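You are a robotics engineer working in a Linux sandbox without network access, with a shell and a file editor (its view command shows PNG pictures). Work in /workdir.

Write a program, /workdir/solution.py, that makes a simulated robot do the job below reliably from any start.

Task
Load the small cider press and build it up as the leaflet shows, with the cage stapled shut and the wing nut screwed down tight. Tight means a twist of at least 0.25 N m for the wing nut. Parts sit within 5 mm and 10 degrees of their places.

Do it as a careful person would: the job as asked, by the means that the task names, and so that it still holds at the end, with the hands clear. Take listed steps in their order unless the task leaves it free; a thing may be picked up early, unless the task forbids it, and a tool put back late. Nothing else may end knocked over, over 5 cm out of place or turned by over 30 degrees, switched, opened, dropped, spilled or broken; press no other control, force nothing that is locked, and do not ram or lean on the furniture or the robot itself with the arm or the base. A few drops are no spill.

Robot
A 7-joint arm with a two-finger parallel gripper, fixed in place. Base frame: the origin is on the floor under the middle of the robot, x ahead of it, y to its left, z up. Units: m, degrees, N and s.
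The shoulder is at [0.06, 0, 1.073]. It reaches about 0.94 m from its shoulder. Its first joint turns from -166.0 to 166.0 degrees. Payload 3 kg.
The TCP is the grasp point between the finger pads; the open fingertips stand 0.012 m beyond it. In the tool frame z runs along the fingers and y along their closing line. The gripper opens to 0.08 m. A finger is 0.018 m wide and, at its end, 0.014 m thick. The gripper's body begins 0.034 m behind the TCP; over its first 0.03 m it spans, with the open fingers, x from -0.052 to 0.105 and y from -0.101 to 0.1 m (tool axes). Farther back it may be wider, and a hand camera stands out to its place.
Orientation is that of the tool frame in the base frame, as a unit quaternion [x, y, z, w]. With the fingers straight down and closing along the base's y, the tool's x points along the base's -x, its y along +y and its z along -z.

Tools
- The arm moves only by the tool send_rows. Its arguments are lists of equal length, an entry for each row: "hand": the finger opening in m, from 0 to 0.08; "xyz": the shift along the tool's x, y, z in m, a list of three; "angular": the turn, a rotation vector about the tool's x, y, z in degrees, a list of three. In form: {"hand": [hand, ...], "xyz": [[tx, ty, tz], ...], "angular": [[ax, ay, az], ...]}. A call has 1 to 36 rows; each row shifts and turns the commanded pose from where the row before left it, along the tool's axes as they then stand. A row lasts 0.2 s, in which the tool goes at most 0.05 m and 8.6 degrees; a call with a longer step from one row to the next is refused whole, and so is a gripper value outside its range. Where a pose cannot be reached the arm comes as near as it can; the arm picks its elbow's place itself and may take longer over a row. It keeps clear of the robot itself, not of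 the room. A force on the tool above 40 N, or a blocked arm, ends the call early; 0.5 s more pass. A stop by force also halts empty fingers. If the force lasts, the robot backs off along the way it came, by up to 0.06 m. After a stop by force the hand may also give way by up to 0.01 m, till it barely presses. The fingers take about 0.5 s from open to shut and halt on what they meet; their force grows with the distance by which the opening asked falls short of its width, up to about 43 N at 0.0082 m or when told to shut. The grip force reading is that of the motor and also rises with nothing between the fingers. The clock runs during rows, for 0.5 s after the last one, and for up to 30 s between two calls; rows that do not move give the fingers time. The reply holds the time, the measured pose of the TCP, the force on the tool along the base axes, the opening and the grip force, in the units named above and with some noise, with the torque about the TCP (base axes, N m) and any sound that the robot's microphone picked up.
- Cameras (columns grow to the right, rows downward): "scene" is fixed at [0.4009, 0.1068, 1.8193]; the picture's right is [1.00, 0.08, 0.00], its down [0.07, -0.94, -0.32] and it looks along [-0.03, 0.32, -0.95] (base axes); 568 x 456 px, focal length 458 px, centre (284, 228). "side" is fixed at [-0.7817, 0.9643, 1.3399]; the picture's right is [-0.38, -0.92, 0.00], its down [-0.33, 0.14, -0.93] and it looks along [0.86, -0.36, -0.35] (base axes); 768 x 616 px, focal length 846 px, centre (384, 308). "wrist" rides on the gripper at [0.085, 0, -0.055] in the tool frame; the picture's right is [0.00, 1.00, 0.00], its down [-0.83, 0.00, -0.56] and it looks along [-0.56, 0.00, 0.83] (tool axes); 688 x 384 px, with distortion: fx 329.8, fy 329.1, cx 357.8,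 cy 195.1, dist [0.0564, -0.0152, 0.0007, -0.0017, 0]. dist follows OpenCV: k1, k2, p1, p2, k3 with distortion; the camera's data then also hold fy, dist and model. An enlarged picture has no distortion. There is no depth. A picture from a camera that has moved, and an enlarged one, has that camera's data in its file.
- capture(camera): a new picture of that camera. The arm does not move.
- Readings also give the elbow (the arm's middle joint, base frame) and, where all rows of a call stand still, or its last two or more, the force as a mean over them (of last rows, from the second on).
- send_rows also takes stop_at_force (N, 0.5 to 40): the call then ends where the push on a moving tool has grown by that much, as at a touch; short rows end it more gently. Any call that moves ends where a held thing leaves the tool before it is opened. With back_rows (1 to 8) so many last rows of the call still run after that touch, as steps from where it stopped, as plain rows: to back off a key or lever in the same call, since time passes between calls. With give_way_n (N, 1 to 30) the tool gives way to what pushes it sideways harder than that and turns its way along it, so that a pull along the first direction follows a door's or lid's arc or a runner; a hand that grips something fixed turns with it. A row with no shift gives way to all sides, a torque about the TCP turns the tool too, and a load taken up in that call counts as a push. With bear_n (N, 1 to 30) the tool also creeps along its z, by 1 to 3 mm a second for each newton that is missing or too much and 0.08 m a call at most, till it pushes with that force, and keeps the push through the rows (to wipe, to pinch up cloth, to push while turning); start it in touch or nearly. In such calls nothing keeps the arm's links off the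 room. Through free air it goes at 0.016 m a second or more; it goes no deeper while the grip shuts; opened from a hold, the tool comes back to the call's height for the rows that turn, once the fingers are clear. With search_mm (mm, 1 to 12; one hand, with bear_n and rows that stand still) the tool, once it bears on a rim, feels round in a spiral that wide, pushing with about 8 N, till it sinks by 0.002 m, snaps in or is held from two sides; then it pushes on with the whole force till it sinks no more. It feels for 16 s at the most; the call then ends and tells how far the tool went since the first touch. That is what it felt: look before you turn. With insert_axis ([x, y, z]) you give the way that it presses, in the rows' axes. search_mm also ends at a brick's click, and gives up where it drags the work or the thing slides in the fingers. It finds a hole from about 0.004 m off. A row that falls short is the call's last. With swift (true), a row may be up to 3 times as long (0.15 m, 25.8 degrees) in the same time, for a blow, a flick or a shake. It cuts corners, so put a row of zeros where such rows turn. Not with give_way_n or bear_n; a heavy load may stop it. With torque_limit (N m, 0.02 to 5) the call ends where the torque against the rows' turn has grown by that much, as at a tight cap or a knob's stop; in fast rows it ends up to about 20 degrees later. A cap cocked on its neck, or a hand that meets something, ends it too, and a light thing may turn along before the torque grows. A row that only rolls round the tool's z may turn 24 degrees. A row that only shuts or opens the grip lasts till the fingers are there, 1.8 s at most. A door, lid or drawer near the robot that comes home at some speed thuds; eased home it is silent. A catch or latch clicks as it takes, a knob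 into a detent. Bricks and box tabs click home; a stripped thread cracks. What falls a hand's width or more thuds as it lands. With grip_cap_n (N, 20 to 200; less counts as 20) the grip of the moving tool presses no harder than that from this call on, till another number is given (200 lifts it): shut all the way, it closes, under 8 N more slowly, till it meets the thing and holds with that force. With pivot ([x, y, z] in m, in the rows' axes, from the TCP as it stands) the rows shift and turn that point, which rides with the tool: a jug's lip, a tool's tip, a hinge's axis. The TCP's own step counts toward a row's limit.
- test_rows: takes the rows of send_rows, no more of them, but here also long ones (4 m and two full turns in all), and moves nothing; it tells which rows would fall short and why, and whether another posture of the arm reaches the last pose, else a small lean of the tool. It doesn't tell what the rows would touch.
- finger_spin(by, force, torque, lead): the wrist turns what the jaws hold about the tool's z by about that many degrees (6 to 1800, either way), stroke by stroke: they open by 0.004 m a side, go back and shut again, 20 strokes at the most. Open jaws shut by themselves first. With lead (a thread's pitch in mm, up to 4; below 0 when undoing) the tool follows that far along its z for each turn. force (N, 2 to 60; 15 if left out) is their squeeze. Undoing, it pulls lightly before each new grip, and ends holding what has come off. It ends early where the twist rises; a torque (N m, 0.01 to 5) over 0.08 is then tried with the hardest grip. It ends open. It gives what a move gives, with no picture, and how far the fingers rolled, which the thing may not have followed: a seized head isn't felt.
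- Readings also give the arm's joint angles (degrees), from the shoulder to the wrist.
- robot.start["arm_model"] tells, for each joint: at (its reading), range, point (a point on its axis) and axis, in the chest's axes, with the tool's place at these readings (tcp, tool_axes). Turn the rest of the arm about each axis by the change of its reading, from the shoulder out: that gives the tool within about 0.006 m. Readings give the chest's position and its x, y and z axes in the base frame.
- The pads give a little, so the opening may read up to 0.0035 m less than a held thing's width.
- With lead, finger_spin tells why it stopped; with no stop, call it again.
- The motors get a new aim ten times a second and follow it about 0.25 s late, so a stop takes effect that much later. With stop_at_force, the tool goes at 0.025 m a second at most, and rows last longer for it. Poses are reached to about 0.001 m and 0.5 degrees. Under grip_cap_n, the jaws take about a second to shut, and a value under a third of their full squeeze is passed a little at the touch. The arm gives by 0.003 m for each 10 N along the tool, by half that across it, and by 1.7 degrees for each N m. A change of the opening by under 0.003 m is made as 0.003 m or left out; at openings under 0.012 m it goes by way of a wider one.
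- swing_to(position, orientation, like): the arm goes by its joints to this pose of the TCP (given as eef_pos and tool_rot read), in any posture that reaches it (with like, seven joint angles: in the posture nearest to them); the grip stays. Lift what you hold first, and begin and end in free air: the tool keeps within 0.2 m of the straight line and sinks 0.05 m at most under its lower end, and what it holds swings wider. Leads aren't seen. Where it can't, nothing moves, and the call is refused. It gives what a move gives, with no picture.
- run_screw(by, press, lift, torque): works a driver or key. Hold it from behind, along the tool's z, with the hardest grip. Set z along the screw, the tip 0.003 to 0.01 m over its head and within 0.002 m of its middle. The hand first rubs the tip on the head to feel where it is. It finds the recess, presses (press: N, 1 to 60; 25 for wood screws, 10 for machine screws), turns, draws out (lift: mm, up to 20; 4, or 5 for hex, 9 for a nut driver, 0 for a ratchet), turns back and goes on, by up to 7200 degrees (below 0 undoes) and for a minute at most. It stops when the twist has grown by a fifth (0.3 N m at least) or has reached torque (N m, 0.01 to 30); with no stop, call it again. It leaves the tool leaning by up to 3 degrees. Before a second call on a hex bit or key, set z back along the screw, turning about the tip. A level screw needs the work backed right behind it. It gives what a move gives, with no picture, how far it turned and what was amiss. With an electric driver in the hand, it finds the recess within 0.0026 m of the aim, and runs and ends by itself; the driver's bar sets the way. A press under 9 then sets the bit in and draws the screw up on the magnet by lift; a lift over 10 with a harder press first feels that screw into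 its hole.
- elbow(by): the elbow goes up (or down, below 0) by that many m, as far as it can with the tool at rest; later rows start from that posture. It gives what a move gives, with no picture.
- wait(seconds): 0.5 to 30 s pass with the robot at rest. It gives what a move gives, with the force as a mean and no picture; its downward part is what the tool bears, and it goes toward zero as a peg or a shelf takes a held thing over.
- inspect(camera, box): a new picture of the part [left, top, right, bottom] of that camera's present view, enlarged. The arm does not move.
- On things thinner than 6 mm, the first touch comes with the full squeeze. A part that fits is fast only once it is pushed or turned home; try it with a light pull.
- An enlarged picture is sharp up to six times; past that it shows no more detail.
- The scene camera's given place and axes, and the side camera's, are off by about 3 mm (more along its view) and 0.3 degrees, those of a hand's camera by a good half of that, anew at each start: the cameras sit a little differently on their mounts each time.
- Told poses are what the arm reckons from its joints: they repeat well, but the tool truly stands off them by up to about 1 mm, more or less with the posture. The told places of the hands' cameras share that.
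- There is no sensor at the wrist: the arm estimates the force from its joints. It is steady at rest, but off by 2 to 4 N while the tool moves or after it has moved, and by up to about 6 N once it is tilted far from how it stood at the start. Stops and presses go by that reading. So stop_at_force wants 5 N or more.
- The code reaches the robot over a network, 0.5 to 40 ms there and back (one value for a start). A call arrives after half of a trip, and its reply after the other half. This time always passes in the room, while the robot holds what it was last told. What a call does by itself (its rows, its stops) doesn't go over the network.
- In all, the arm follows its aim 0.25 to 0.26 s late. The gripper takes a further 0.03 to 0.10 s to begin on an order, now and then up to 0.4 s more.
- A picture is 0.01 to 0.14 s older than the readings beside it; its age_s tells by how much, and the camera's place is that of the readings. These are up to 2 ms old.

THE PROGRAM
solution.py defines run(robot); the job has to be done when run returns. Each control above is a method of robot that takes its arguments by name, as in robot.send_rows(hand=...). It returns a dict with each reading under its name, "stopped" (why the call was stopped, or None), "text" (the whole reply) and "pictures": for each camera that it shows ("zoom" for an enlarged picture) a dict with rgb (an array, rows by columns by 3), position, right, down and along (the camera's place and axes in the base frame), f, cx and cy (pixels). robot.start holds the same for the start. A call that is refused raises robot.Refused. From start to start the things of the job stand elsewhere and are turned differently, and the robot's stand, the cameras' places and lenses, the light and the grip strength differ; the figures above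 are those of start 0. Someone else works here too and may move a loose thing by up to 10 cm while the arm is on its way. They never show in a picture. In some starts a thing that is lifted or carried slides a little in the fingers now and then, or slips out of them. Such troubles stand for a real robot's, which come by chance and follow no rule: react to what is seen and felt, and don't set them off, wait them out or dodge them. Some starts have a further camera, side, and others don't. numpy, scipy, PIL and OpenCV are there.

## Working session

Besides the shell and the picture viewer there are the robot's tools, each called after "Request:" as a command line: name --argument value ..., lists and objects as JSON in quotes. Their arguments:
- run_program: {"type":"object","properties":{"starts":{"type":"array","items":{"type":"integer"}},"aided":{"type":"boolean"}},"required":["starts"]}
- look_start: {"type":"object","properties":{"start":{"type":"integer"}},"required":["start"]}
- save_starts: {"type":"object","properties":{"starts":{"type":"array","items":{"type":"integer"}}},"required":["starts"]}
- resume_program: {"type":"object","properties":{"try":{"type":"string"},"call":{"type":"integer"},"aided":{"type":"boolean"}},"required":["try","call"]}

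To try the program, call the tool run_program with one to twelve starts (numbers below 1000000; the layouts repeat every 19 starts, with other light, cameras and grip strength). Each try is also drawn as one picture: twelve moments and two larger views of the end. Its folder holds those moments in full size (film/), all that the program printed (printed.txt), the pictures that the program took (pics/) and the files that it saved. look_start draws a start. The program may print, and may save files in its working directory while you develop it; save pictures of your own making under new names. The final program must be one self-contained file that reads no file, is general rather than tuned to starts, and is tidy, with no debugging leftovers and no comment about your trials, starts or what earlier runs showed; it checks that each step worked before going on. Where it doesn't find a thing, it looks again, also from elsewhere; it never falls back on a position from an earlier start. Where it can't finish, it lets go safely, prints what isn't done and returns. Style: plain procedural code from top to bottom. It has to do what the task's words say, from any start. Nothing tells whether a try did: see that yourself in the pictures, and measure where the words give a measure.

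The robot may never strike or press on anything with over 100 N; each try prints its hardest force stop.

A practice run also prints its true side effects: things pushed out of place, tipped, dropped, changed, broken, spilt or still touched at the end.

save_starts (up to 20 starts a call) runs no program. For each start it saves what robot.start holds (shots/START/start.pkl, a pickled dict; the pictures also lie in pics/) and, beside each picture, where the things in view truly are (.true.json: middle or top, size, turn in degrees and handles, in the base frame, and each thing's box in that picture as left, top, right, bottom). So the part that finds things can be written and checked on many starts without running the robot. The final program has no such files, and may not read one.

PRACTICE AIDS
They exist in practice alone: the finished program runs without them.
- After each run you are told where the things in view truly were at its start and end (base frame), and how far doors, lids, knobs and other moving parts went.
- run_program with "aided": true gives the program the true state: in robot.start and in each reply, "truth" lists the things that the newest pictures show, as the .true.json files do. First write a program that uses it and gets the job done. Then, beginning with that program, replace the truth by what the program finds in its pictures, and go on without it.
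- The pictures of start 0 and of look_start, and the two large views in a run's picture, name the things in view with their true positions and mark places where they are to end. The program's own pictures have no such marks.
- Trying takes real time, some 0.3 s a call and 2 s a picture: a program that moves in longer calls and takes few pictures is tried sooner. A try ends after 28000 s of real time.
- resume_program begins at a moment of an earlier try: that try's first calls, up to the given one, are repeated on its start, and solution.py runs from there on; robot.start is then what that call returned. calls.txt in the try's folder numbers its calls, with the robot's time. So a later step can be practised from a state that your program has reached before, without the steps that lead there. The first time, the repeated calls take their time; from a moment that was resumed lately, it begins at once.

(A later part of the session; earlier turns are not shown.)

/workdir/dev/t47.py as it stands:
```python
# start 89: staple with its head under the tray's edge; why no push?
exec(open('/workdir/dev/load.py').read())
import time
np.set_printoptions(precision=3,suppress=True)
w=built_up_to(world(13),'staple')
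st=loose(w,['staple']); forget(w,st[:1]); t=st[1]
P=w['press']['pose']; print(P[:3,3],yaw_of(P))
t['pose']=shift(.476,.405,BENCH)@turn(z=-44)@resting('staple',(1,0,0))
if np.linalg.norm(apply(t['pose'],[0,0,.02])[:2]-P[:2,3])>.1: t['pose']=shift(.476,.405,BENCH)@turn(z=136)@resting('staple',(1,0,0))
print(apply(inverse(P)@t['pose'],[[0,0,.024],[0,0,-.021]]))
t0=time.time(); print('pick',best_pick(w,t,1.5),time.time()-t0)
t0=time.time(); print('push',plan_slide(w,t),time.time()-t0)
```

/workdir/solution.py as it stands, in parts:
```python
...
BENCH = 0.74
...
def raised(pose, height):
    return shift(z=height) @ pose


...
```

```bash
cd /workdir && cat mk.sh && wc -l src/*.py && grep -n "def plan_slide" -A75 src/f_plan.py
```

```text
#!/bin/sh
# mk.sh [extra dev files]: solution.py = src + trace + extras ; mk.sh final: src only
cd /workdir
if [ "$1" = final ]; then cat src/*.py > solution.py; else cat src/*.py dev/trace.py "$@" > solution.py; fi
python3 -m py_compile solution.py && wc -l solution.py
    19 src/a_head.py
   249 src/b_shapes.py
   373 src/c_arm.py
   209 src/d_vision.py
   199 src/e_find.py
   480 src/f_plan.py
   215 src/g_look.py
   297 src/h_handle.py
   100 src/i_run.py
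  2141 total
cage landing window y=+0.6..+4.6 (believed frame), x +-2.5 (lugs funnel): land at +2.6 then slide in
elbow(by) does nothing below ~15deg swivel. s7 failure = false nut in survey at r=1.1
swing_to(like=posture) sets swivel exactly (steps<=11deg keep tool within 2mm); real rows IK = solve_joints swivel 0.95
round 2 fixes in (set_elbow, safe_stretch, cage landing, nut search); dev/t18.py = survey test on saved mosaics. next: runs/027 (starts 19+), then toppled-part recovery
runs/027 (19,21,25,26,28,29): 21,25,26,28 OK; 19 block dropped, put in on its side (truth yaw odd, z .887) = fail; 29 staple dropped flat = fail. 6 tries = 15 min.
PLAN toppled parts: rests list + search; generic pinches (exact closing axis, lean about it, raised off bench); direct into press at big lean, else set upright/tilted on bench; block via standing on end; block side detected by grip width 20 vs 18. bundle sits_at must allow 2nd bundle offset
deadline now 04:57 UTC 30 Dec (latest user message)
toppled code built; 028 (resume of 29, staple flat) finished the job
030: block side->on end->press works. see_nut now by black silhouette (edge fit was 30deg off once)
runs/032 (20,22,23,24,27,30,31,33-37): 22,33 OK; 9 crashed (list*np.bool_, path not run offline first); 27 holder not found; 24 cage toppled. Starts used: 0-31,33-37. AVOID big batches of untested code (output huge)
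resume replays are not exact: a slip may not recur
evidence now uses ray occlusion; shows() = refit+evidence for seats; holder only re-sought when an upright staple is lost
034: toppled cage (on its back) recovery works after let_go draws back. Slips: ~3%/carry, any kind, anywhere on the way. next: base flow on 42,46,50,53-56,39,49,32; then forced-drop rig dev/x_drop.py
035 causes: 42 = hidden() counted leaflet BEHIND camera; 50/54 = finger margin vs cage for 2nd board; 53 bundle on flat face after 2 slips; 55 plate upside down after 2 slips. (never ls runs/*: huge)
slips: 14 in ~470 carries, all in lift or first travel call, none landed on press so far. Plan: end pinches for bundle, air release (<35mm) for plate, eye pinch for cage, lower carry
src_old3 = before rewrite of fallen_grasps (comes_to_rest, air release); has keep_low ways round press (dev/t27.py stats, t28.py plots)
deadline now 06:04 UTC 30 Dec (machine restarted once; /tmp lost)
459:def plan_slide(w, thing):
460-    """How to slide a part that is hemmed in, or too far off, into the open with the shut fingers, or None.
461-
462-    They push it from behind, or draw it by its top. Gives the tool's first pose, its shift, and whether it is drawn.
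463-    """
464-    obstacles, best = obstacles_of(w, [thing]), (np.inf, None)
465-    ends = {heading: open_ends(w, thing, turn(z=heading)[:3, 0]) for heading in range(0, 360, 15)}
466-    headings = sorted(filter(ends.get, ends), key=lambda heading: min(ends[heading]))
467-    for heading, (share, yaw, lean) in product(headings, SLIDES):
468-        along, cost = turn(z=heading)[:3, 0], abs(lean) / 40 + (yaw % 180 > 0) + (share > 0)
469-        if cost + min(ends[heading])[0] + 0.5 >= best[0]:
470-            continue
471-        tool = tool_pose(middle_of(thing), heading + yaw, lean)
472-        tool = upon_part(thing, tool, along, share) if share else behind_part(thing, tool, along)
473-        if tool is None or clearance([(HAND, shift(*0.012 * along) @ tool)], [body(thing)]) < 0.003:
474-            continue
475-        tight = tightness(w, tool, 0, obstacles + [body(thing)])
476-        for end_cost, length in ends[heading]:
477-            if cost + tight + min(ends[heading])[0] < best[0]:
478-                tight = max(tight, tightness(w, shift(*length * along) @ tool, 0, obstacles))
479-                best = min(best, (cost + tight + end_cost, (tool, (length + 0.006) * along, share > 0)), key=lambda b: b[0])
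480-    return best[1]
```

```bash
cd /workdir && cat src/h_handle.py
```

```text
# ---------------------------------------------------------------- picking up and setting down

GRIP = dict(bundle=25)
FITS_TO = dict(cage='cage', staple='cage', board='cage', block='board')
NUDGES = [(0, 0, 0), (0, 0, 0), (0, 1.5, 0), (0, -1.5, 0), (1.8, 0, 0), (-1.8, 0, 0)]
DOWN_WITHIN = dict(bundle=2, cage=1.5, staple=3.3, board=2, block=2.5, plate=3.3, nut=3.3)  # mm above its place, at the first try


def rise(w, height):
    """Go straight up, with care while the fingers are still beside something."""
    top = raised(w['aim'], height)
    return move(w, [raised(w['aim'], min(height, 0.025))], 0.006, stop_at_force=15) and (height <= 0.025 or move(w, [top], 0.02))


def holding(w):
    """Whether the fingers still hold their part. If they don't, it is taken as lost below them."""
    thing = w['held']
    if thing and (w['width'] < 0.4 * thing['grasp']['width'] or 'left the tool' in str(w['stopped'])):
        pose = w['tool'] @ thing['in_hand']
        thing.update(pose=shift(*pose[:2, 3], BENCH) @ turn(z=yaw_of(pose)), lost=True)
        w.update(held=None, dropped=True)
        set_fingers(w, 0.03)
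    return w['held'] is not None


def reach_for(w, pick):
    """Bring the open fingers round a part, looking twice on the way. Returns False if it has moved or something is in the way."""
    thing, planned = pick['thing'], tool_for(pick)
    if not travel(w, raised(planned, 0.07)):
        pick['grasp']['cost'] += 2
        return False
    set_fingers(w, pick['opening'])
    for height in (0.028, 0):
        if not find_near(w, wrist_view(w), thing):
            return False
        distance, angle = apart(planned, tool_for(pick))
        if distance > 0.007 or angle > 7:
            return False
        if not move(w, [raised(tool_for(pick), max(height, 0.022)), raised(tool_for(pick), height)], 0.005, stop_at_force=12):
            pick['grasp']['cost'] += 2
            thing['lost'] = w['dropped']
            return False
    settle(w)
    return True


def roll_block(block):
    """Take a block to lie a quarter turn further round: its 18 and 20 mm sides look alike, but the fingers tell them apart."""
    x, y, z = down_of(block)
    rest = resting('block', (0, np.sign(y), 0) if abs(y) > 0.5 else UPRIGHT if abs(x) > 0.5 else (1, 0, 0))
    angle = yaw_of(block['pose'] @ inverse(rest)) + 90 if abs(y) > 0.5 else yaw_of(block['pose'] @ turn(z=90)) - 90
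    block['pose'] = shift(*middle_of(block)[:2], BENCH) @ turn(z=angle) @ rest


def pick_up(w, pick):
    """Grip a part and lift it. Returns False, with empty fingers, if that fails."""
    thing, grasp = pick['thing'], pick['grasp']
    if reach_for(w, pick):
        set_fingers(w, 0, grip_cap_n=GRIP.get(thing['kind'], 200))
        unsure = thing['kind'] == 'block' and (w['dropped'] or fallen(thing))
        if unsure and (w['width'] > 0.0184) != (grasp['width'] > 0.019) and w['width'] > 0.015:
            roll_block(thing)
        elif abs(w['width'] - grasp['width']) < 0.005:
            thing.update(in_hand=inverse(w['tool']) @ gripped(thing, grasp, pick['skew']), grasp=grasp, placed=False)
            thing['in_hand'][1, 3] = inverse(grasp['pose'])[1, 3]
            w['held'] = thing
            way = [shift(*pick['aside'] * share) @ raised(w['aim'], 0.003) for share in (0, 1)]
            move(w, way + [raised(way[-1], 0.03)], 0.006)
            if holding(w):
                see_hold(w, wrist_view(w))
            return holding(w)
        else:
            grasp['cost'] += 1
            thing['lost'] = True
        set_fingers(w, pick['opening'])
    rise(w, max(0.005, tool_for(pick)[2, 3] + 0.07 - w['aim'][2, 3]))
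    return False


def adapted(w, kind, goal):
    """A part's goal in the press, made to suit the parts that it fits to as they were seen. A staple has some play in its eyes."""
    poses = [inverse(goal) @ thing['pose'] for thing in w['things'] if thing['kind'] == FITS_TO.get(kind) and thing.get('placed')]
    if kind in ('staple', 'block'):
        x, y = (EYE_X, EYE_Y) if kind == 'staple' else (PLACES['block'][0], 25)
        ends = [min(apply(pose, np.array([[-x, y, 0], [x, y, 0]]) * MM), key=lambda p: abs(p[0])) for pose in poses]
        low, high = sorted(ends, key=lambda p: p[1])
        middle, (across, along, _) = (low + high) / 2, high - low
        angle = -np.degrees(np.arctan2(across, along))
        if kind == 'staple':
            return goal @ shift(*middle[:2]) @ turn(z=angle - np.clip(angle / 2, -3, 3))
        return goal @ shift(middle[0]) @ turn(z=angle)
    if kind == 'board':
        cage = min(poses, key=lambda pose: abs(yaw_of(pose)))
        return goal @ shift(0.7 * cage[0, 3], 0.5 * cage[1, 3] + 0.5 * MM)
    return set_down_pose(w, kind, goal) @ shift(0.6 * poses[0][0, 3] if poses else 0)


def lower(w, goal_now, way, at_press):
    """Carry the held part along a way in, to the pose that goal_now gives, till it bears.

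    Where it bears too soon, it is lifted, looked at and tried again a little
    to one side. Returns whether it got all the way down.
    """
    thing = w['held']

    def tool_at(offset, nudge=(0, 0, 0)):
        goal = goal_now()
        return shift(*turn(z=yaw_of(goal))[:3, :3] @ np.add(offset, nudge) * MM) @ goal @ inverse(thing['in_hand'])

    for attempt, nudge in enumerate(NUDGES):
        for _ in range(3):
            if not (travel(w, tool_at(way[0])) and holding(w)):
                return False
            view = wrist_view(w)
            if not see_hold(w, view):
                return False
            if at_press:
                see_press(w, view, FITS_TO.get(thing['kind']))
            distance, angle = apart(w['aim'], tool_at(way[0]))
            if distance < 0.006 and angle < 6:
                break
        top = tool_at(way[0])
        if clearance([(HAND, tool_at((0, 0, 0)))], obstacles_of(w)) < 0.001:
            return False
        if move(w, [tool_at(offset, nudge) for offset in way], 0.004, stop_at_force=10):
            settle(w)
            move(w, [tool_at((*way[-1][:2], -3), nudge)], 0.0025, stop_at_force=8)
        if not holding(w):
            return False
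        above = (w['tool'] - tool_at((0, 0, 0)))[2, 3]
        if above < (DOWN_WITHIN[thing['kind']] + 0.3 * attempt + 3 * (not at_press)) * MM:
            if at_press and thing['kind'] == 'cage':
                move(w, [tool_at((0, 0, max(above, 0) / MM + 0.4))], 0.001, stop_at_force=8)
            return True
        move(w, [raised(w['aim'], 0.004), top], 0.005, stop_at_force=15)
    return False


def let_go(w, rolls=False):
    """Open the fingers and take the hand up, first drawing it back if the part is to roll over or lies above the fingers."""
    thing = w['held']
    thing['pose'], w['held'] = w['tool'] @ thing['in_hand'], None
    opening = roll_opening(thing['kind'], w['width']) if rolls else release_opening(w['width'])
    if rolls and bench_room(w['aim'], opening) < 0.001:
        send(w, [raised(w['aim'], 0.002 - bench_room(w['aim'], opening))])
    set_fingers(w, opening)
    if rolls:
        move(w, [w['aim'] @ shift(z=-DRAW_BACK)], 0.004, stop_at_force=12)
    elif thing['grasp']['pinch']:
        ways = [w['aim'] @ shift(z=-back) for back in (0, 0.01, 0.02, 0.03, 0.045)]
        clear = [tool for tool in ways if column_room(gripper(tool, w['opening'] + 0.002), [body(thing)], 0.001, 0.001) >= 0.001]
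        move(w, (clear + ways[-1:])[:1], 0.005, stop_at_force=12)
    rise(w, 0.07)


def put_at_edge(w, tool):
    """Stand the held bundle on the bench's edge. The lower finger feels for that edge, starting from a pose just beyond it."""
    thing = w['held']
    if not (travel(w, raised(tool, 0.09)) and holding(w)):
        return
    if move(w, [raised(tool, 0.005)], 0.006, stop_at_force=10) and not move(w, [w['aim'] @ shift(z=0.025)], 0.003, stop_at_force=7):
        free = w['aim'] @ shift(z=-0.001)
        move(w, [free, raised(free, -0.006)], 0.002, stop_at_force=6)
        if holding(w):
            thing.update(pose=w['tool'] @ thing['in_hand'], lost=True)
            w['held'] = None
            set_fingers(w, 0.075)
    move(w, [w['aim'] @ shift(z=-0.005 if holding(w) else -0.035)], 0.005, stop_at_force=12)
    rise(w, 0.09)


def put_on_bench(w, spot):
    """Set the held part down at a pose outside the press. Returns whether the hand is empty."""
    thing = w['held']
    if hangs_over(spot @ inverse(thing['in_hand'])):
        put_at_edge(w, spot @ inverse(thing['in_hand']))
    elif lower(w, lambda: spot, WAYS_IN['staple'] if thing['kind'] == 'staple' else [(0, 0, 22), (0, 0, 6)], False):
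        rolls = thing['grasp']['pinch'] and comes_to_rest(thing['kind'], -spot[2:3, :3])[0] @ -spot[2, :3] < 0.99
        let_go(w, rolls)
        thing.update(pose=spot, lost=rolls)
        if not rolls:
            find_near(w, wrist_view(w), thing)
    return not holding(w)


def slide_out(w, thing):
    """Push or draw a part that cannot be gripped where it lies into the open. Returns whether there is a way to."""
    slide = plan_slide(w, thing) if on_bench(w, thing) else None
    if slide is None or not travel(w, raised(slide[0], 0.09)):
        return False
    first, way, drawn = slide
    set_fingers(w, 0)
    ready = move(w, [raised(first, 0.004 * drawn)], 0.006, stop_at_force=10)
    if ready and (not drawn or not move(w, [raised(first, -0.007)], 0.002, stop_at_force=6)):
        first = raised(w['aim'], -0.0015 * drawn)
        move(w, [first, shift(*way) @ first], 0.005, stop_at_force=12)
        if not drawn:
            move(w, [shift(*-0.004 * unit(way)) @ w['aim']], 0.004)
    rise(w, 0.09)
    set_fingers(w, 0.03)
    thing['lost'] = w['dropped'] = True
    return True


def present_grasp(w):
    return dict(w['held']['grasp'], pose=inverse(w['held']['in_hand']))


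def put_in_press(w):
    """Put the held part into a free place and see that it sits there. Returns whether the hand is empty."""
    thing, kind, grasp = w['held'], w['held']['kind'], w['held']['grasp']
    distance, angle = apart(grasp['pose'], inverse(thing['in_hand']))
    held_by = grasp if distance < 0.003 and angle < 4.5 else present_grasp(w)
    goal = best_goal(w, thing, held_by, free_places(w, kind), state_of(w['chain'], w['aim'], w['joints']))[1]
    if goal is None:
        return False
    place = inverse(w['press']['pose']) @ goal
    if not lower(w, lambda: adapted(w, kind, w['press']['pose'] @ place), WAYS_IN[kind], True):
        grasp['cost'] += 1
        return not holding(w)
    let_go(w)
    thing.update(pose=adapted(w, kind, w['press']['pose'] @ place), placed=kind != 'nut')
    if kind == 'nut':
        return True
    view = wrist_view(w)
    see_press(w, view)
    thing['lost'] = not shows(w, view, thing, 0.18)
    thing['placed'] = not thing['lost'] and sits_at(thing, w['press']['pose'] @ place)
    return True


# ---------------------------------------------------------------- the wing nut

PITCH, NUT_SEAT = 1.75 * MM, (FLOOR + 135) * MM
TWIST = 0.6  # as the arm reads it; well over what is asked, since the reading is rough
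LEAD = 30  # the fingers take the hub this far round towards the wings, which they push once the hub slips


def see_nut(w, nut):
    """Open the fingers wide of the wings and place the nut on the spindle. Returns how far it stands above the plate."""
    set_fingers(w, 0.068)
    view = wrist_view(w)
    see_press(w, view)
    shape, others = SHAPES['nut'], others_in_view(w, nut)
    black = (likeness(view, 'nut') - 0.3) * ~silhouette(view, view['hand'])
    poses = [shift(*w['press']['pose'][:2, 3], nut['pose'][2, 3]) @ turn(z=yaw_of(nut['pose']) + angle) for angle in range(-90, 90, 3)]
    pose = max(poses, key=lambda pose: black[silhouette(view, [(shape, pose)])].sum())
    nut['pose'] = fit(view, shape, pose, others, (0.3, 0.3, 2, 0.01, 0.01, 2), SPREADS[1:])
    nut['lost'] = edge_support(view, *body(nut), others) < 0.4
    return nut['pose'][2, 3] - BENCH - NUT_SEAT


def grip_nut(w, nut):
    """Roll the open hand back round the nut, to where a stroke begins, and close it. Returns whether it holds the hub."""
    back = (w['joints'][6] + yaw_of(w['aim']) - yaw_of(nut['pose']) + LEAD - FIRST_ROLL + 45) % 180 + FIRST_ROLL - 45 - w['joints'][6]
    tool = tool_pose(apply(nut['pose'], [0, 0, 0.016]), yaw_of(w['aim']))
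    send(w, [tool @ turn(z=angle) for angle in np.linspace(0, back, int(abs(back) / 22) + 2)])
    settle(w)
    set_fingers(w, 0)
    return abs(w['width'] - 0.026) < 0.005


def tighten(w, idle):
    """Turn on in small steps, reading the twist at rest. Returns whether the nut is tight."""
    for _ in range(10):
        send(w, [w['aim'] @ turn(z=2.5)] * 3)
        if w['moment'][2] - idle > TWIST:
            return True
    return False


def screw_down(w, nut):
    """Run the nut, which has been set on the spindle, down in half turns and tighten it."""
    point, idle, tight = apply(nut['pose'], [0, 0, 0.016]), [0.0], False
    tool = tool_pose(point, bearing(w['chain'], point)[0] + 225)
    require(travel(w, raised(tool, 0.05)), 'the wing nut cannot be reached')
    set_fingers(w, 0.068)
    move(w, [tool], 0.008, stop_at_force=12)
    for _ in range(26):
        gap = see_nut(w, nut)
        if tight or nut['lost']:
            break
        if not grip_nut(w, nut):
            continue
        in_hand, near = inverse(w['tool']) @ nut['pose'], gap < 0.0014
        start = raised(w['aim'], -0.001 if gap > 0.0095 else 0)  # a light push, for the thread to take
        angles = np.arange(0, LAST_ROLL - w['joints'][6], 5 if near else 15)[1:]
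        if send(w, [start @ turn(z=angle) @ shift(z=PITCH * angle / 360) for angle in angles], torque_limit=0.45):
            idle.append(w['moment'][2])
        elif gap < 0.003:
            tight = tighten(w, np.median(idle))
        nut['pose'] = w['tool'] @ in_hand
    nut['placed'] = tight and gap < 0.002 and not nut['lost']
    rise(w, 0.07)
    require(nut['placed'] or nut['lost'], 'the wing nut is not tight')
```

```bash
cd /workdir && sed -n 400,460p src/f_plan.py && cat dev/x_drag.py && ls -d runs/066* && for d in runs/066*; do echo $d; grep -i "drag\|slide" $d/log.txt | head -20; done
```

```text
    yaw = twist_and_lean(tool)[0] - twist_and_lean(rest @ grasp['pose'])[0]
    choices = []
    for point in shifts_within(0.6, 0.035) + w['press']['pose'][:3, 3]:
        radius, from_press = bearing(chain, point)[1], np.linalg.norm(point - w['press']['pose'][:3, 3])
        if 0.42 < radius < 0.76 and from_press > 0.2 and cv2.pointPolygonTest(w['bench'], point[:2], True) > shape['radius'] - 0.02:
            cost = 3 * np.linalg.norm(point[:2] - tool[:2, 3]) + 4 * abs(radius - 0.58)
            choices += [(cost + abs(wrap(angle)) / 200, shift(*point) @ turn(z=yaw + angle)) for angle in range(0, 360, 20)]
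    best = np.inf, None
    for cost, spot in sorted(choices, key=lambda c: c[0]):
        if cost > best[0] - 1:
            break
        room = clearance([(shape, spot @ settled)], obstacles, 0.06 if grasp['pinch'] else 0.035)
        if room >= 0.035:
            tools = [spot @ rest @ grasp['pose'] @ shift(z=-back) for back in (0, DRAW_BACK)[:1 + grasp['pinch']]]
            cost += max(tightness(w, tool, grasp['width'] + 0.006, obstacles) for tool in tools) + grasp['pinch'] * (0.06 - room) / 0.02
            if cost < best[0]:
                picks = [(placing - g['cost'], pick_option(later, dict(kind=kind, pose=spot @ settled), g)) for placing, g in placings]
                cost += min([placing + pick['cost'] - placings[0][0] for placing, pick in picks if pick], default=np.inf)
                best = min(best, (cost, spot @ rest), key=lambda c: c[0])
    return best[1]


def behind_part(thing, tool, along):
    """The tool, with shut fingers, moved to just behind a part and close above the bench."""
    tool = shift(*-(SHAPES[thing['kind']]['radius'] + 0.04) * along) @ raised(tool, 0.003 - lowest(fingers(tool, 0)))
    for _ in range(8):
        tool = shift(*(clearance(fingers(tool, 0), [body(thing)]) - 0.006) * along) @ tool
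    return tool


def upon_part(thing, tool, along, share):
    """The same with the fingertips on the part, a share of the way to its front; None where they find no level face there."""
    shape, corners = SHAPES[thing['kind']], apply(thing['pose'], SHAPES[thing['kind']]['corners'])
    front = corners[corners @ along > (corners @ along).max() - 0.002].mean(0)
    tool = shift(*share * (front - tool[:3, 3])[:2], corners[:, 2].max() - BENCH - lowest(fingers(tool, 0))) @ tool
    for _ in range(8):
        tool = raised(tool, -min(clearance(fingers(tool, 0), [body(thing)]), lowest(fingers(tool, 0))))
    tips = np.vstack([apply(pose, finger['probes']) for finger, pose in fingers(tool, 0)])
    tips = tips[tips[:, 2] < tips[:, 2].min() + 0.0003]
    gaps = [gap_to_points(shape, apply(inverse(thing['pose']), tips + ahead * along), 0.002) for ahead in (0, 0.003)]
    return raised(tool, 0.002) if max(gaps) < 0.001 and tips[0, 2] > BENCH + 0.004 else None


def open_ends(w, thing, along):
    """The (cost, length) of the ways along which a part can slide in a direction: the more in the open it ends, the cheaper."""
    shape, obstacles, middle = SHAPES[thing['kind']], obstacles_of(w, [thing]), middle_of(thing)
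    least, ends = clearance([(shape, raised(thing['pose'], 0.002))], obstacles, 0.004) - 0.001, []
    nearest = min(0.12, np.linalg.norm((middle - w['press']['pose'][:3, 3])[:2]) - 0.003)
    for steps in range(1, 17):
        way = 0.01 * steps * along
        part, (x, y, _) = [(shape, shift(*way) @ raised(thing['pose'], 0.002))], apply(inverse(w['press']['pose']), middle + way)
        if y + w['edge'] < shape['radius'] + 0.02 or np.hypot(x, y) < nearest or clearance(part, obstacles, 0.004) < least:
            break
        if steps % 2 == 0 and steps > 2:
            crowding, far = 0.12 - column_room(part, obstacles, 0, 0.12), max(0, bearing(w['chain'], middle + way)[1] - 0.68)
            ends.append((crowding / 0.015 + far / 0.01 + steps / 8, 0.01 * steps))
    return ends


def plan_slide(w, thing):
    """How to slide a part that is hemmed in, or too far off, into the open with the shut fingers, or None.


# ---- lab: drag parts by their tops, as planned
SLIDES = [s for s in SLIDES if s[0] > 0]
_ends = open_ends
def open_ends(w, thing, along): return [(c, l) for c, l in _ends(w, thing, along) if 0.035 < l < 0.09]
def _drag(w, thing):
    kind, before = thing['kind'], middle_of(thing); plan = plan_slide(w, thing)
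    if plan is None: return print('drag', kind, 'no plan')
    slide_out(w, thing); look_round(w)
    after = min(map(middle_of, loose(w, [kind])), key=lambda m: np.linalg.norm(m - before - plan[1] / 2))
    print('drag', kind, 'tilt', round(180 - tilt_of(plan[0])), 'moved', round((after - before) @ unit(plan[1]) / MM), 'of', round(np.linalg.norm(plan[1]) / MM))
def build(w):
    thing = loose(w, ['staple'])[0]; pick = best_pick(w, thing, 1.5)
    if pick_up(w, pick):
        P = w['press']['pose']
        spot = max((P @ shift(*0.15 * turn(z=a)[:2, 0], 0.03) for a in range(180, 361, 10)), key=lambda s: clearance([(SHAPES['staple'], s)], obstacles_of(w), .1))
        travel(w, shift(*spot[:3, 3]) @ turn(z=yaw_of(w['tool'] @ thing['in_hand'])) @ inverse(thing['in_hand'])); let_go(w); thing['lost'] = w['dropped'] = True; look_round(w)
        for t in loose(w, ['staple']):
            if fallen(t): _drag(w, t)
    for kind in ('plate', 'nut', 'board', 'cage', 'block'):
        _drag(w, loose(w, [kind])[0])
runs/066_start1
runs/066_start13
runs/066_start1
[45 91s] == slide staple [0.497, 0.314, 0.745] t 73.5
[45 92s] slide (array([ -0., -66.,   0.]), True, 'tilt', 0)
[45 92s] == slide staple [0.497, 0.314, 0.745] t 73.5
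[45 92s] slide (array([ -0., -66.,   0.]), True, 'tilt', 0)
[59 114s] PRINT drag staple tilt 0 moved 66 of 66
[59 114s] == slide plate [0.438, 0.122, 0.751] t 97.9
[59 114s] slide None
[59 114s] PRINT drag plate no plan
[59 114s] == slide nut [0.545, 0.168, 0.755] t 97.9
[59 115s] slide (array([46.,  0.,  0.]), True, 'tilt', 0)
[59 115s] == slide nut [0.545, 0.168, 0.755] t 97.9
[59 115s] slide (array([46.,  0.,  0.]), True, 'tilt', 0)
[71 141s] PRINT drag nut tilt 0 moved 28 of 46
[71 141s] == slide board [0.19, 0.556, 0.758] t 124.6
[71 141s] slide (array([-46.,   0.,   0.]), True, 'tilt', 0)
[71 141s] == slide board [0.19, 0.556, 0.758] t 124.6
[71 142s] slide (array([-46.,   0.,   0.]), True, 'tilt', 0)
[84 163s] PRINT drag board tilt 0 moved 14 of 46
[84 163s] == slide cage [0.421, 0.577, 0.786] t 150.4
[84 164s] slide (array([-57.,  33.,   0.]), True, 'tilt', 0)
runs/066_start13
[45 89s] == slide staple [0.481, 0.342, 0.754] t 70.2
[45 90s] slide (array([ 47., -47.,   0.]), True, 'tilt', 0)
[45 90s] == slide staple [0.481, 0.342, 0.754] t 70.2
[45 90s] slide (array([ 47., -47.,   0.]), True, 'tilt', 0)
[56 109s] PRINT drag staple tilt 0 moved -1 of 66
[56 109s] == slide plate [0.624, 0.034, 0.751] t 91.2
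[56 110s] slide (array([46.,  0.,  0.]), True, 'tilt', 0)
[56 110s] == slide plate [0.624, 0.034, 0.751] t 91.2
[56 110s] slide (array([46.,  0.,  0.]), True, 'tilt', 0)
[71 144s] PRINT drag plate tilt 0 moved 46 of 46
[71 144s] == slide nut [0.444, 0.132, 0.755] t 123.0
[71 144s] slide None
[71 144s] PRINT drag nut no plan
[71 144s] == slide board [0.266, 0.564, 0.758] t 123.0
[71 144s] slide (array([17., 64.,  0.]), True, 'tilt', 0)
[71 144s] == slide board [0.266, 0.564, 0.758] t 123.0
[71 145s] slide (array([17., 64.,  0.]), True, 'tilt', 0)
[88 175s] PRINT drag board tilt 0 moved 64 of 66
[88 175s] == slide cage [0.59, 0.438, 0.786] t 158.8
[88 176s] slide (array([ 33., -57.,   0.]), True, 'tilt', 0)
```

```bash
cd /workdir && cat src/i_run.py src/a_head.py
```

```text
# ---------------------------------------------------------------- the job

def shift_part(w, pick, spot=None):
    """Pick a part up and put it into the press, or at a spot on the bench if one is given or the press won't take it."""
    thing, origin = pick['thing'], pick['thing']['pose']
    if not pick_up(w, pick) or (spot is None and put_in_press(w)):
        return
    thing['moves'] = thing.get('moves', 0) + 1
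    if spot is not None and put_on_bench(w, spot):
        return
    spot = spot_on_bench(w, thing, present_grasp(w)) if on_bench(w, thing) or thing['kind'] != 'staple' else None
    require(put_on_bench(w, origin if spot is None else spot), f"a {thing['kind']} cannot be set down")


def move_aside(w, thing, most=np.inf):
    """Move a part to where it is better taken from, if there is a pick that costs no more than most. Returns whether there is."""
    for _ in range(4):
        pick = best_pick(w, thing, 1.5)
        if not pick or pick['cost'] > most:
            break
        spot = spot_on_bench(w, thing, pick['grasp'])
        if spot is not None:
            shift_part(w, pick, spot)
            return True
        pick['grasp']['cost'] += 2
    return False


def next_step(w, kind):
    """Do one thing towards putting a part of this kind into the press."""
    for thing in loose(w, ORDER[3:]) if kind in ORDER[:2] else []:
        near = np.linalg.norm((middle_of(thing) - w['press']['pose'][:3, 3])[:2]) < 0.33
        if near and not best_pick(built_up_to(w, thing['kind']), thing, 8) and move_aside(w, thing):
            return
    things, places = loose(w, [kind]), free_places(w, kind)
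    if kind == 'nut' and np.linalg.norm(middle_of(things[0]) - apply(places[0], SHAPES['nut']['middle'])) < 0.012:
        screw_down(w, things[0])
        return
    pick = plan_direct(w, things, places, TIPS if kind == 'staple' else TIPS[:1])
    if pick and kind != 'staple' and pick['cost'] > 3 and not pick['thing'].get('moves'):
        needless = pick['cost'] - min([cost for cost, _ in best_placings(w, pick['thing'], places)], default=np.inf)
        if needless > 2.5 and move_aside(w, pick['thing'], needless - 2):
            return
    if pick:
        shift_part(w, pick)
    else:
        things.sort(key=lambda thing: thing.get('moves', 0))
        things_out = [thing for thing in things if kind != 'staple' or fallen(thing)]
        if not any(move_aside(w, thing) for thing in things_out) and not any(slide_out(w, thing) for thing in things_out):
            w['doubts'] += 1
            require(w['doubts'] < 4, f'no {kind} can be reached')
            for thing in things:
                thing['lost'] = True


def build(w):
    for kind in ORDER:
        for _ in range(20):
            if missing_kinds(w) or any(thing.get('lost') for thing in w['things']):
                look_round(w)
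            if not free_places(w, kind):
                break
            next_step(w, kind)
        require(not free_places(w, kind), f'a {kind} is not in its place')


def new_world(robot):
    start = robot.start
    w = dict(robot=robot, chain=arm_chain(start), lens=start['pictures'], things=[], grasps={}, held=None, opening=0.08, doubts=0, dropped=False,
             mount_error=dict(scene=np.eye(4), wrist=np.eye(4)))
    read_arm(w, start)
    w.update(aim=w['tool'], mount=inverse(w['tool']) @ camera_pose(start['pictures']['wrist']))
    return w


def stand_clear(w):
    """Set down what the hand may still hold, and take the hand up."""
    if holding(w):
        spot = spot_on_bench(w, w['held'], present_grasp(w))
        if spot is None or not put_on_bench(w, spot):
            move(w, [raised(w['aim'], BENCH - w['aim'][2, 3])], 0.005, stop_at_force=8)
            if holding(w):
                let_go(w)
    elif w['opening'] == 0:
        set_fingers(w, release_opening(w['width']))
    rise(w, max(0.01, BENCH + 0.3 - w['aim'][2, 3]))


def run(robot):
    w = new_world(robot)
    try:
        survey(w)
        build(w)
        print('The press is built up and the wing nut is tight.')
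    except Exception as trouble:  # whatever ends the job, the hand is left empty and clear
        left = [kind for kind in ORDER if sum(thing['kind'] == kind and bool(thing.get('placed')) for thing in w['things']) < COUNTS[kind]]
        print(f"Not done: {trouble}. Still to be fitted: {', '.join(left)}.")
    stand_clear(w)
"""Load a small cider press and build it up as its leaflet shows.

Every thing is modelled as a few convex solids. Their edges are fitted to the
pictures to find the parts, on the bench, in the hand and in the press, and the
same solids give the clearances from which grasps and ways are chosen.
Shapes are written in mm; everything else is in m, N and degrees.
"""
from itertools import product

import cv2
import numpy as np
from numpy.linalg import inv as inverse
from scipy.sparse.csgraph import dijkstra
from scipy.spatial import ConvexHull
from scipy.spatial.transform import Rotation

MM = 0.001
BENCH = 0.74
```

```bash
cd /workdir && python3 - <<'E'
import sys
sys.path.insert(0,'dev'); from ed import sub
sub('f_plan.py',"if max(gaps) < 0.001 and tips[0, 2] > BENCH + 0.004 else None","if max(gaps) < 0.001 and 0.004 < tips[0, 2] - BENCH < 0.04 else None")
sub('f_plan.py','None where they find no level face there.','None where they find no low, level face there.')
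sub('h_handle.py',"raised(w['aim'], -0.0015 * drawn)","raised(w['aim'], -0.002 * drawn)")
E
export OMP_NUM_THREADS=1 OPENBLAS_NUM_THREADS=1; timeout 300 python3 dev/t47.py 2>&1 | tail -8; ./mk.sh final; grep -n "print(\|open(\|pickle\|truth\|np.load\|imread\|imwrite" solution.py; python3 -m pyflakes solution.py 2>&1 | head; grep -n "#" solution.py | grep -v "# -----" | head -60; cp solution.py final_b.py
```

```text
[0.389 0.46  0.74 ] -45.0
[[0.078 0.023 0.005]
 [0.123 0.023 0.005]]
pick None 1.162778615951538
push (array([[ 0.853, -0.259, -0.453,  0.492],
       [-0.229, -0.966,  0.122,  0.399],
       [-0.469,  0.   , -0.883,  0.763],
       [ 0.   ,  0.   ,  0.   ,  1.   ]]), array([ 0.141, -0.038,  0.   ]), True) 1.1404647827148438
2141 solution.py
2137:        print('The press is built up and the wing nut is tight.')
2140:        print(f"Not done: {trouble}. Still to be fitted: {', '.join(left)}.")
python3.13: No module named pyflakes
200:# The gripper in the tool frame: body, the box and the camera on it, and the last link. A finger is given at no opening.
272:REACH = 0.7145  # from the shoulder to the wrist joint, with the elbow still a little bent
273:# The forearm as balls: how far back from the wrist joint, how far along that joint's axis, and the radius.
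455:PER_DEGREE = 0.004  # a state is the tool's point, yaw and lean, the angles counted as this many m a degree
855:# Log red/green, log green/blue and log green of each thing against the bench's wood: the mean and the spread.
864:# How a part that has fallen over may lie: the direction of its frame that then points down.
868:FARTHEST = 1.02  # nothing farther from the robot's middle could be reached
1056:# Where the parts go in the press: x and z in mm; a second one goes opposite the first.
1061:# The way into the press, as offsets (mm) from the place. The hand stops at the first and looks, and goes straight down from the last.
1062:# A cage half pushes its bundle home, and comes down well clear of the tray's rib.
1072:# Where the fingers can hold a part: the point (mm), the direction of the pads' faces, the width (mm) and a cost.
1081:# The same for a part that has fallen over: a point between the pads (mm), the line that they close along, and the width (mm).
1092:# Each part's centre of mass (mm), and the ways of lying (see DOWNS) from which it is more easily righted than from the others.
1096:BOARD_TILT = (0, -0.79, -0.62)  # a board is let go so that it is balanced on the bench and on the lower finger, which is then drawn out
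1097:DRAW_BACK = 0.06  # how far the fingers go back from a part that is to roll over
1098:NO_BETTER = 10  # the cost of setting a fallen part down as it lay
1102:# Ways to slide a part: where the fingers go (0 is behind it, more is on its top), and their yaw from its way and their lean.
1105:FIRST_ROLL, LAST_ROLL = -135, 45  # of the last joint, in screwing
1743:    most, angle = dict(bundle=(0.0055, 6), cage=(0.003, 2), staple=(0.0036, 8)).get(thing['kind'], (0.0036, 6))  # a bundle has yet to be pushed home
1752:DOWN_WITHIN = dict(bundle=2, cage=1.5, staple=3.3, board=2, block=2.5, plate=3.3, nut=3.3)  # mm above its place, at the first try
1981:TWIST = 0.6  # as the arm reads it; well over what is asked, since the reading is rough
1982:LEAD = 30  # the fingers take the hub this far round towards the wings, which they push once the hub slips
2032:        start = raised(w['aim'], -0.001 if gap > 0.0095 else 0)  # a light push, for the thread to take
2138:    except Exception as trouble:  # whatever ends the job, the hand is left empty and clear
```

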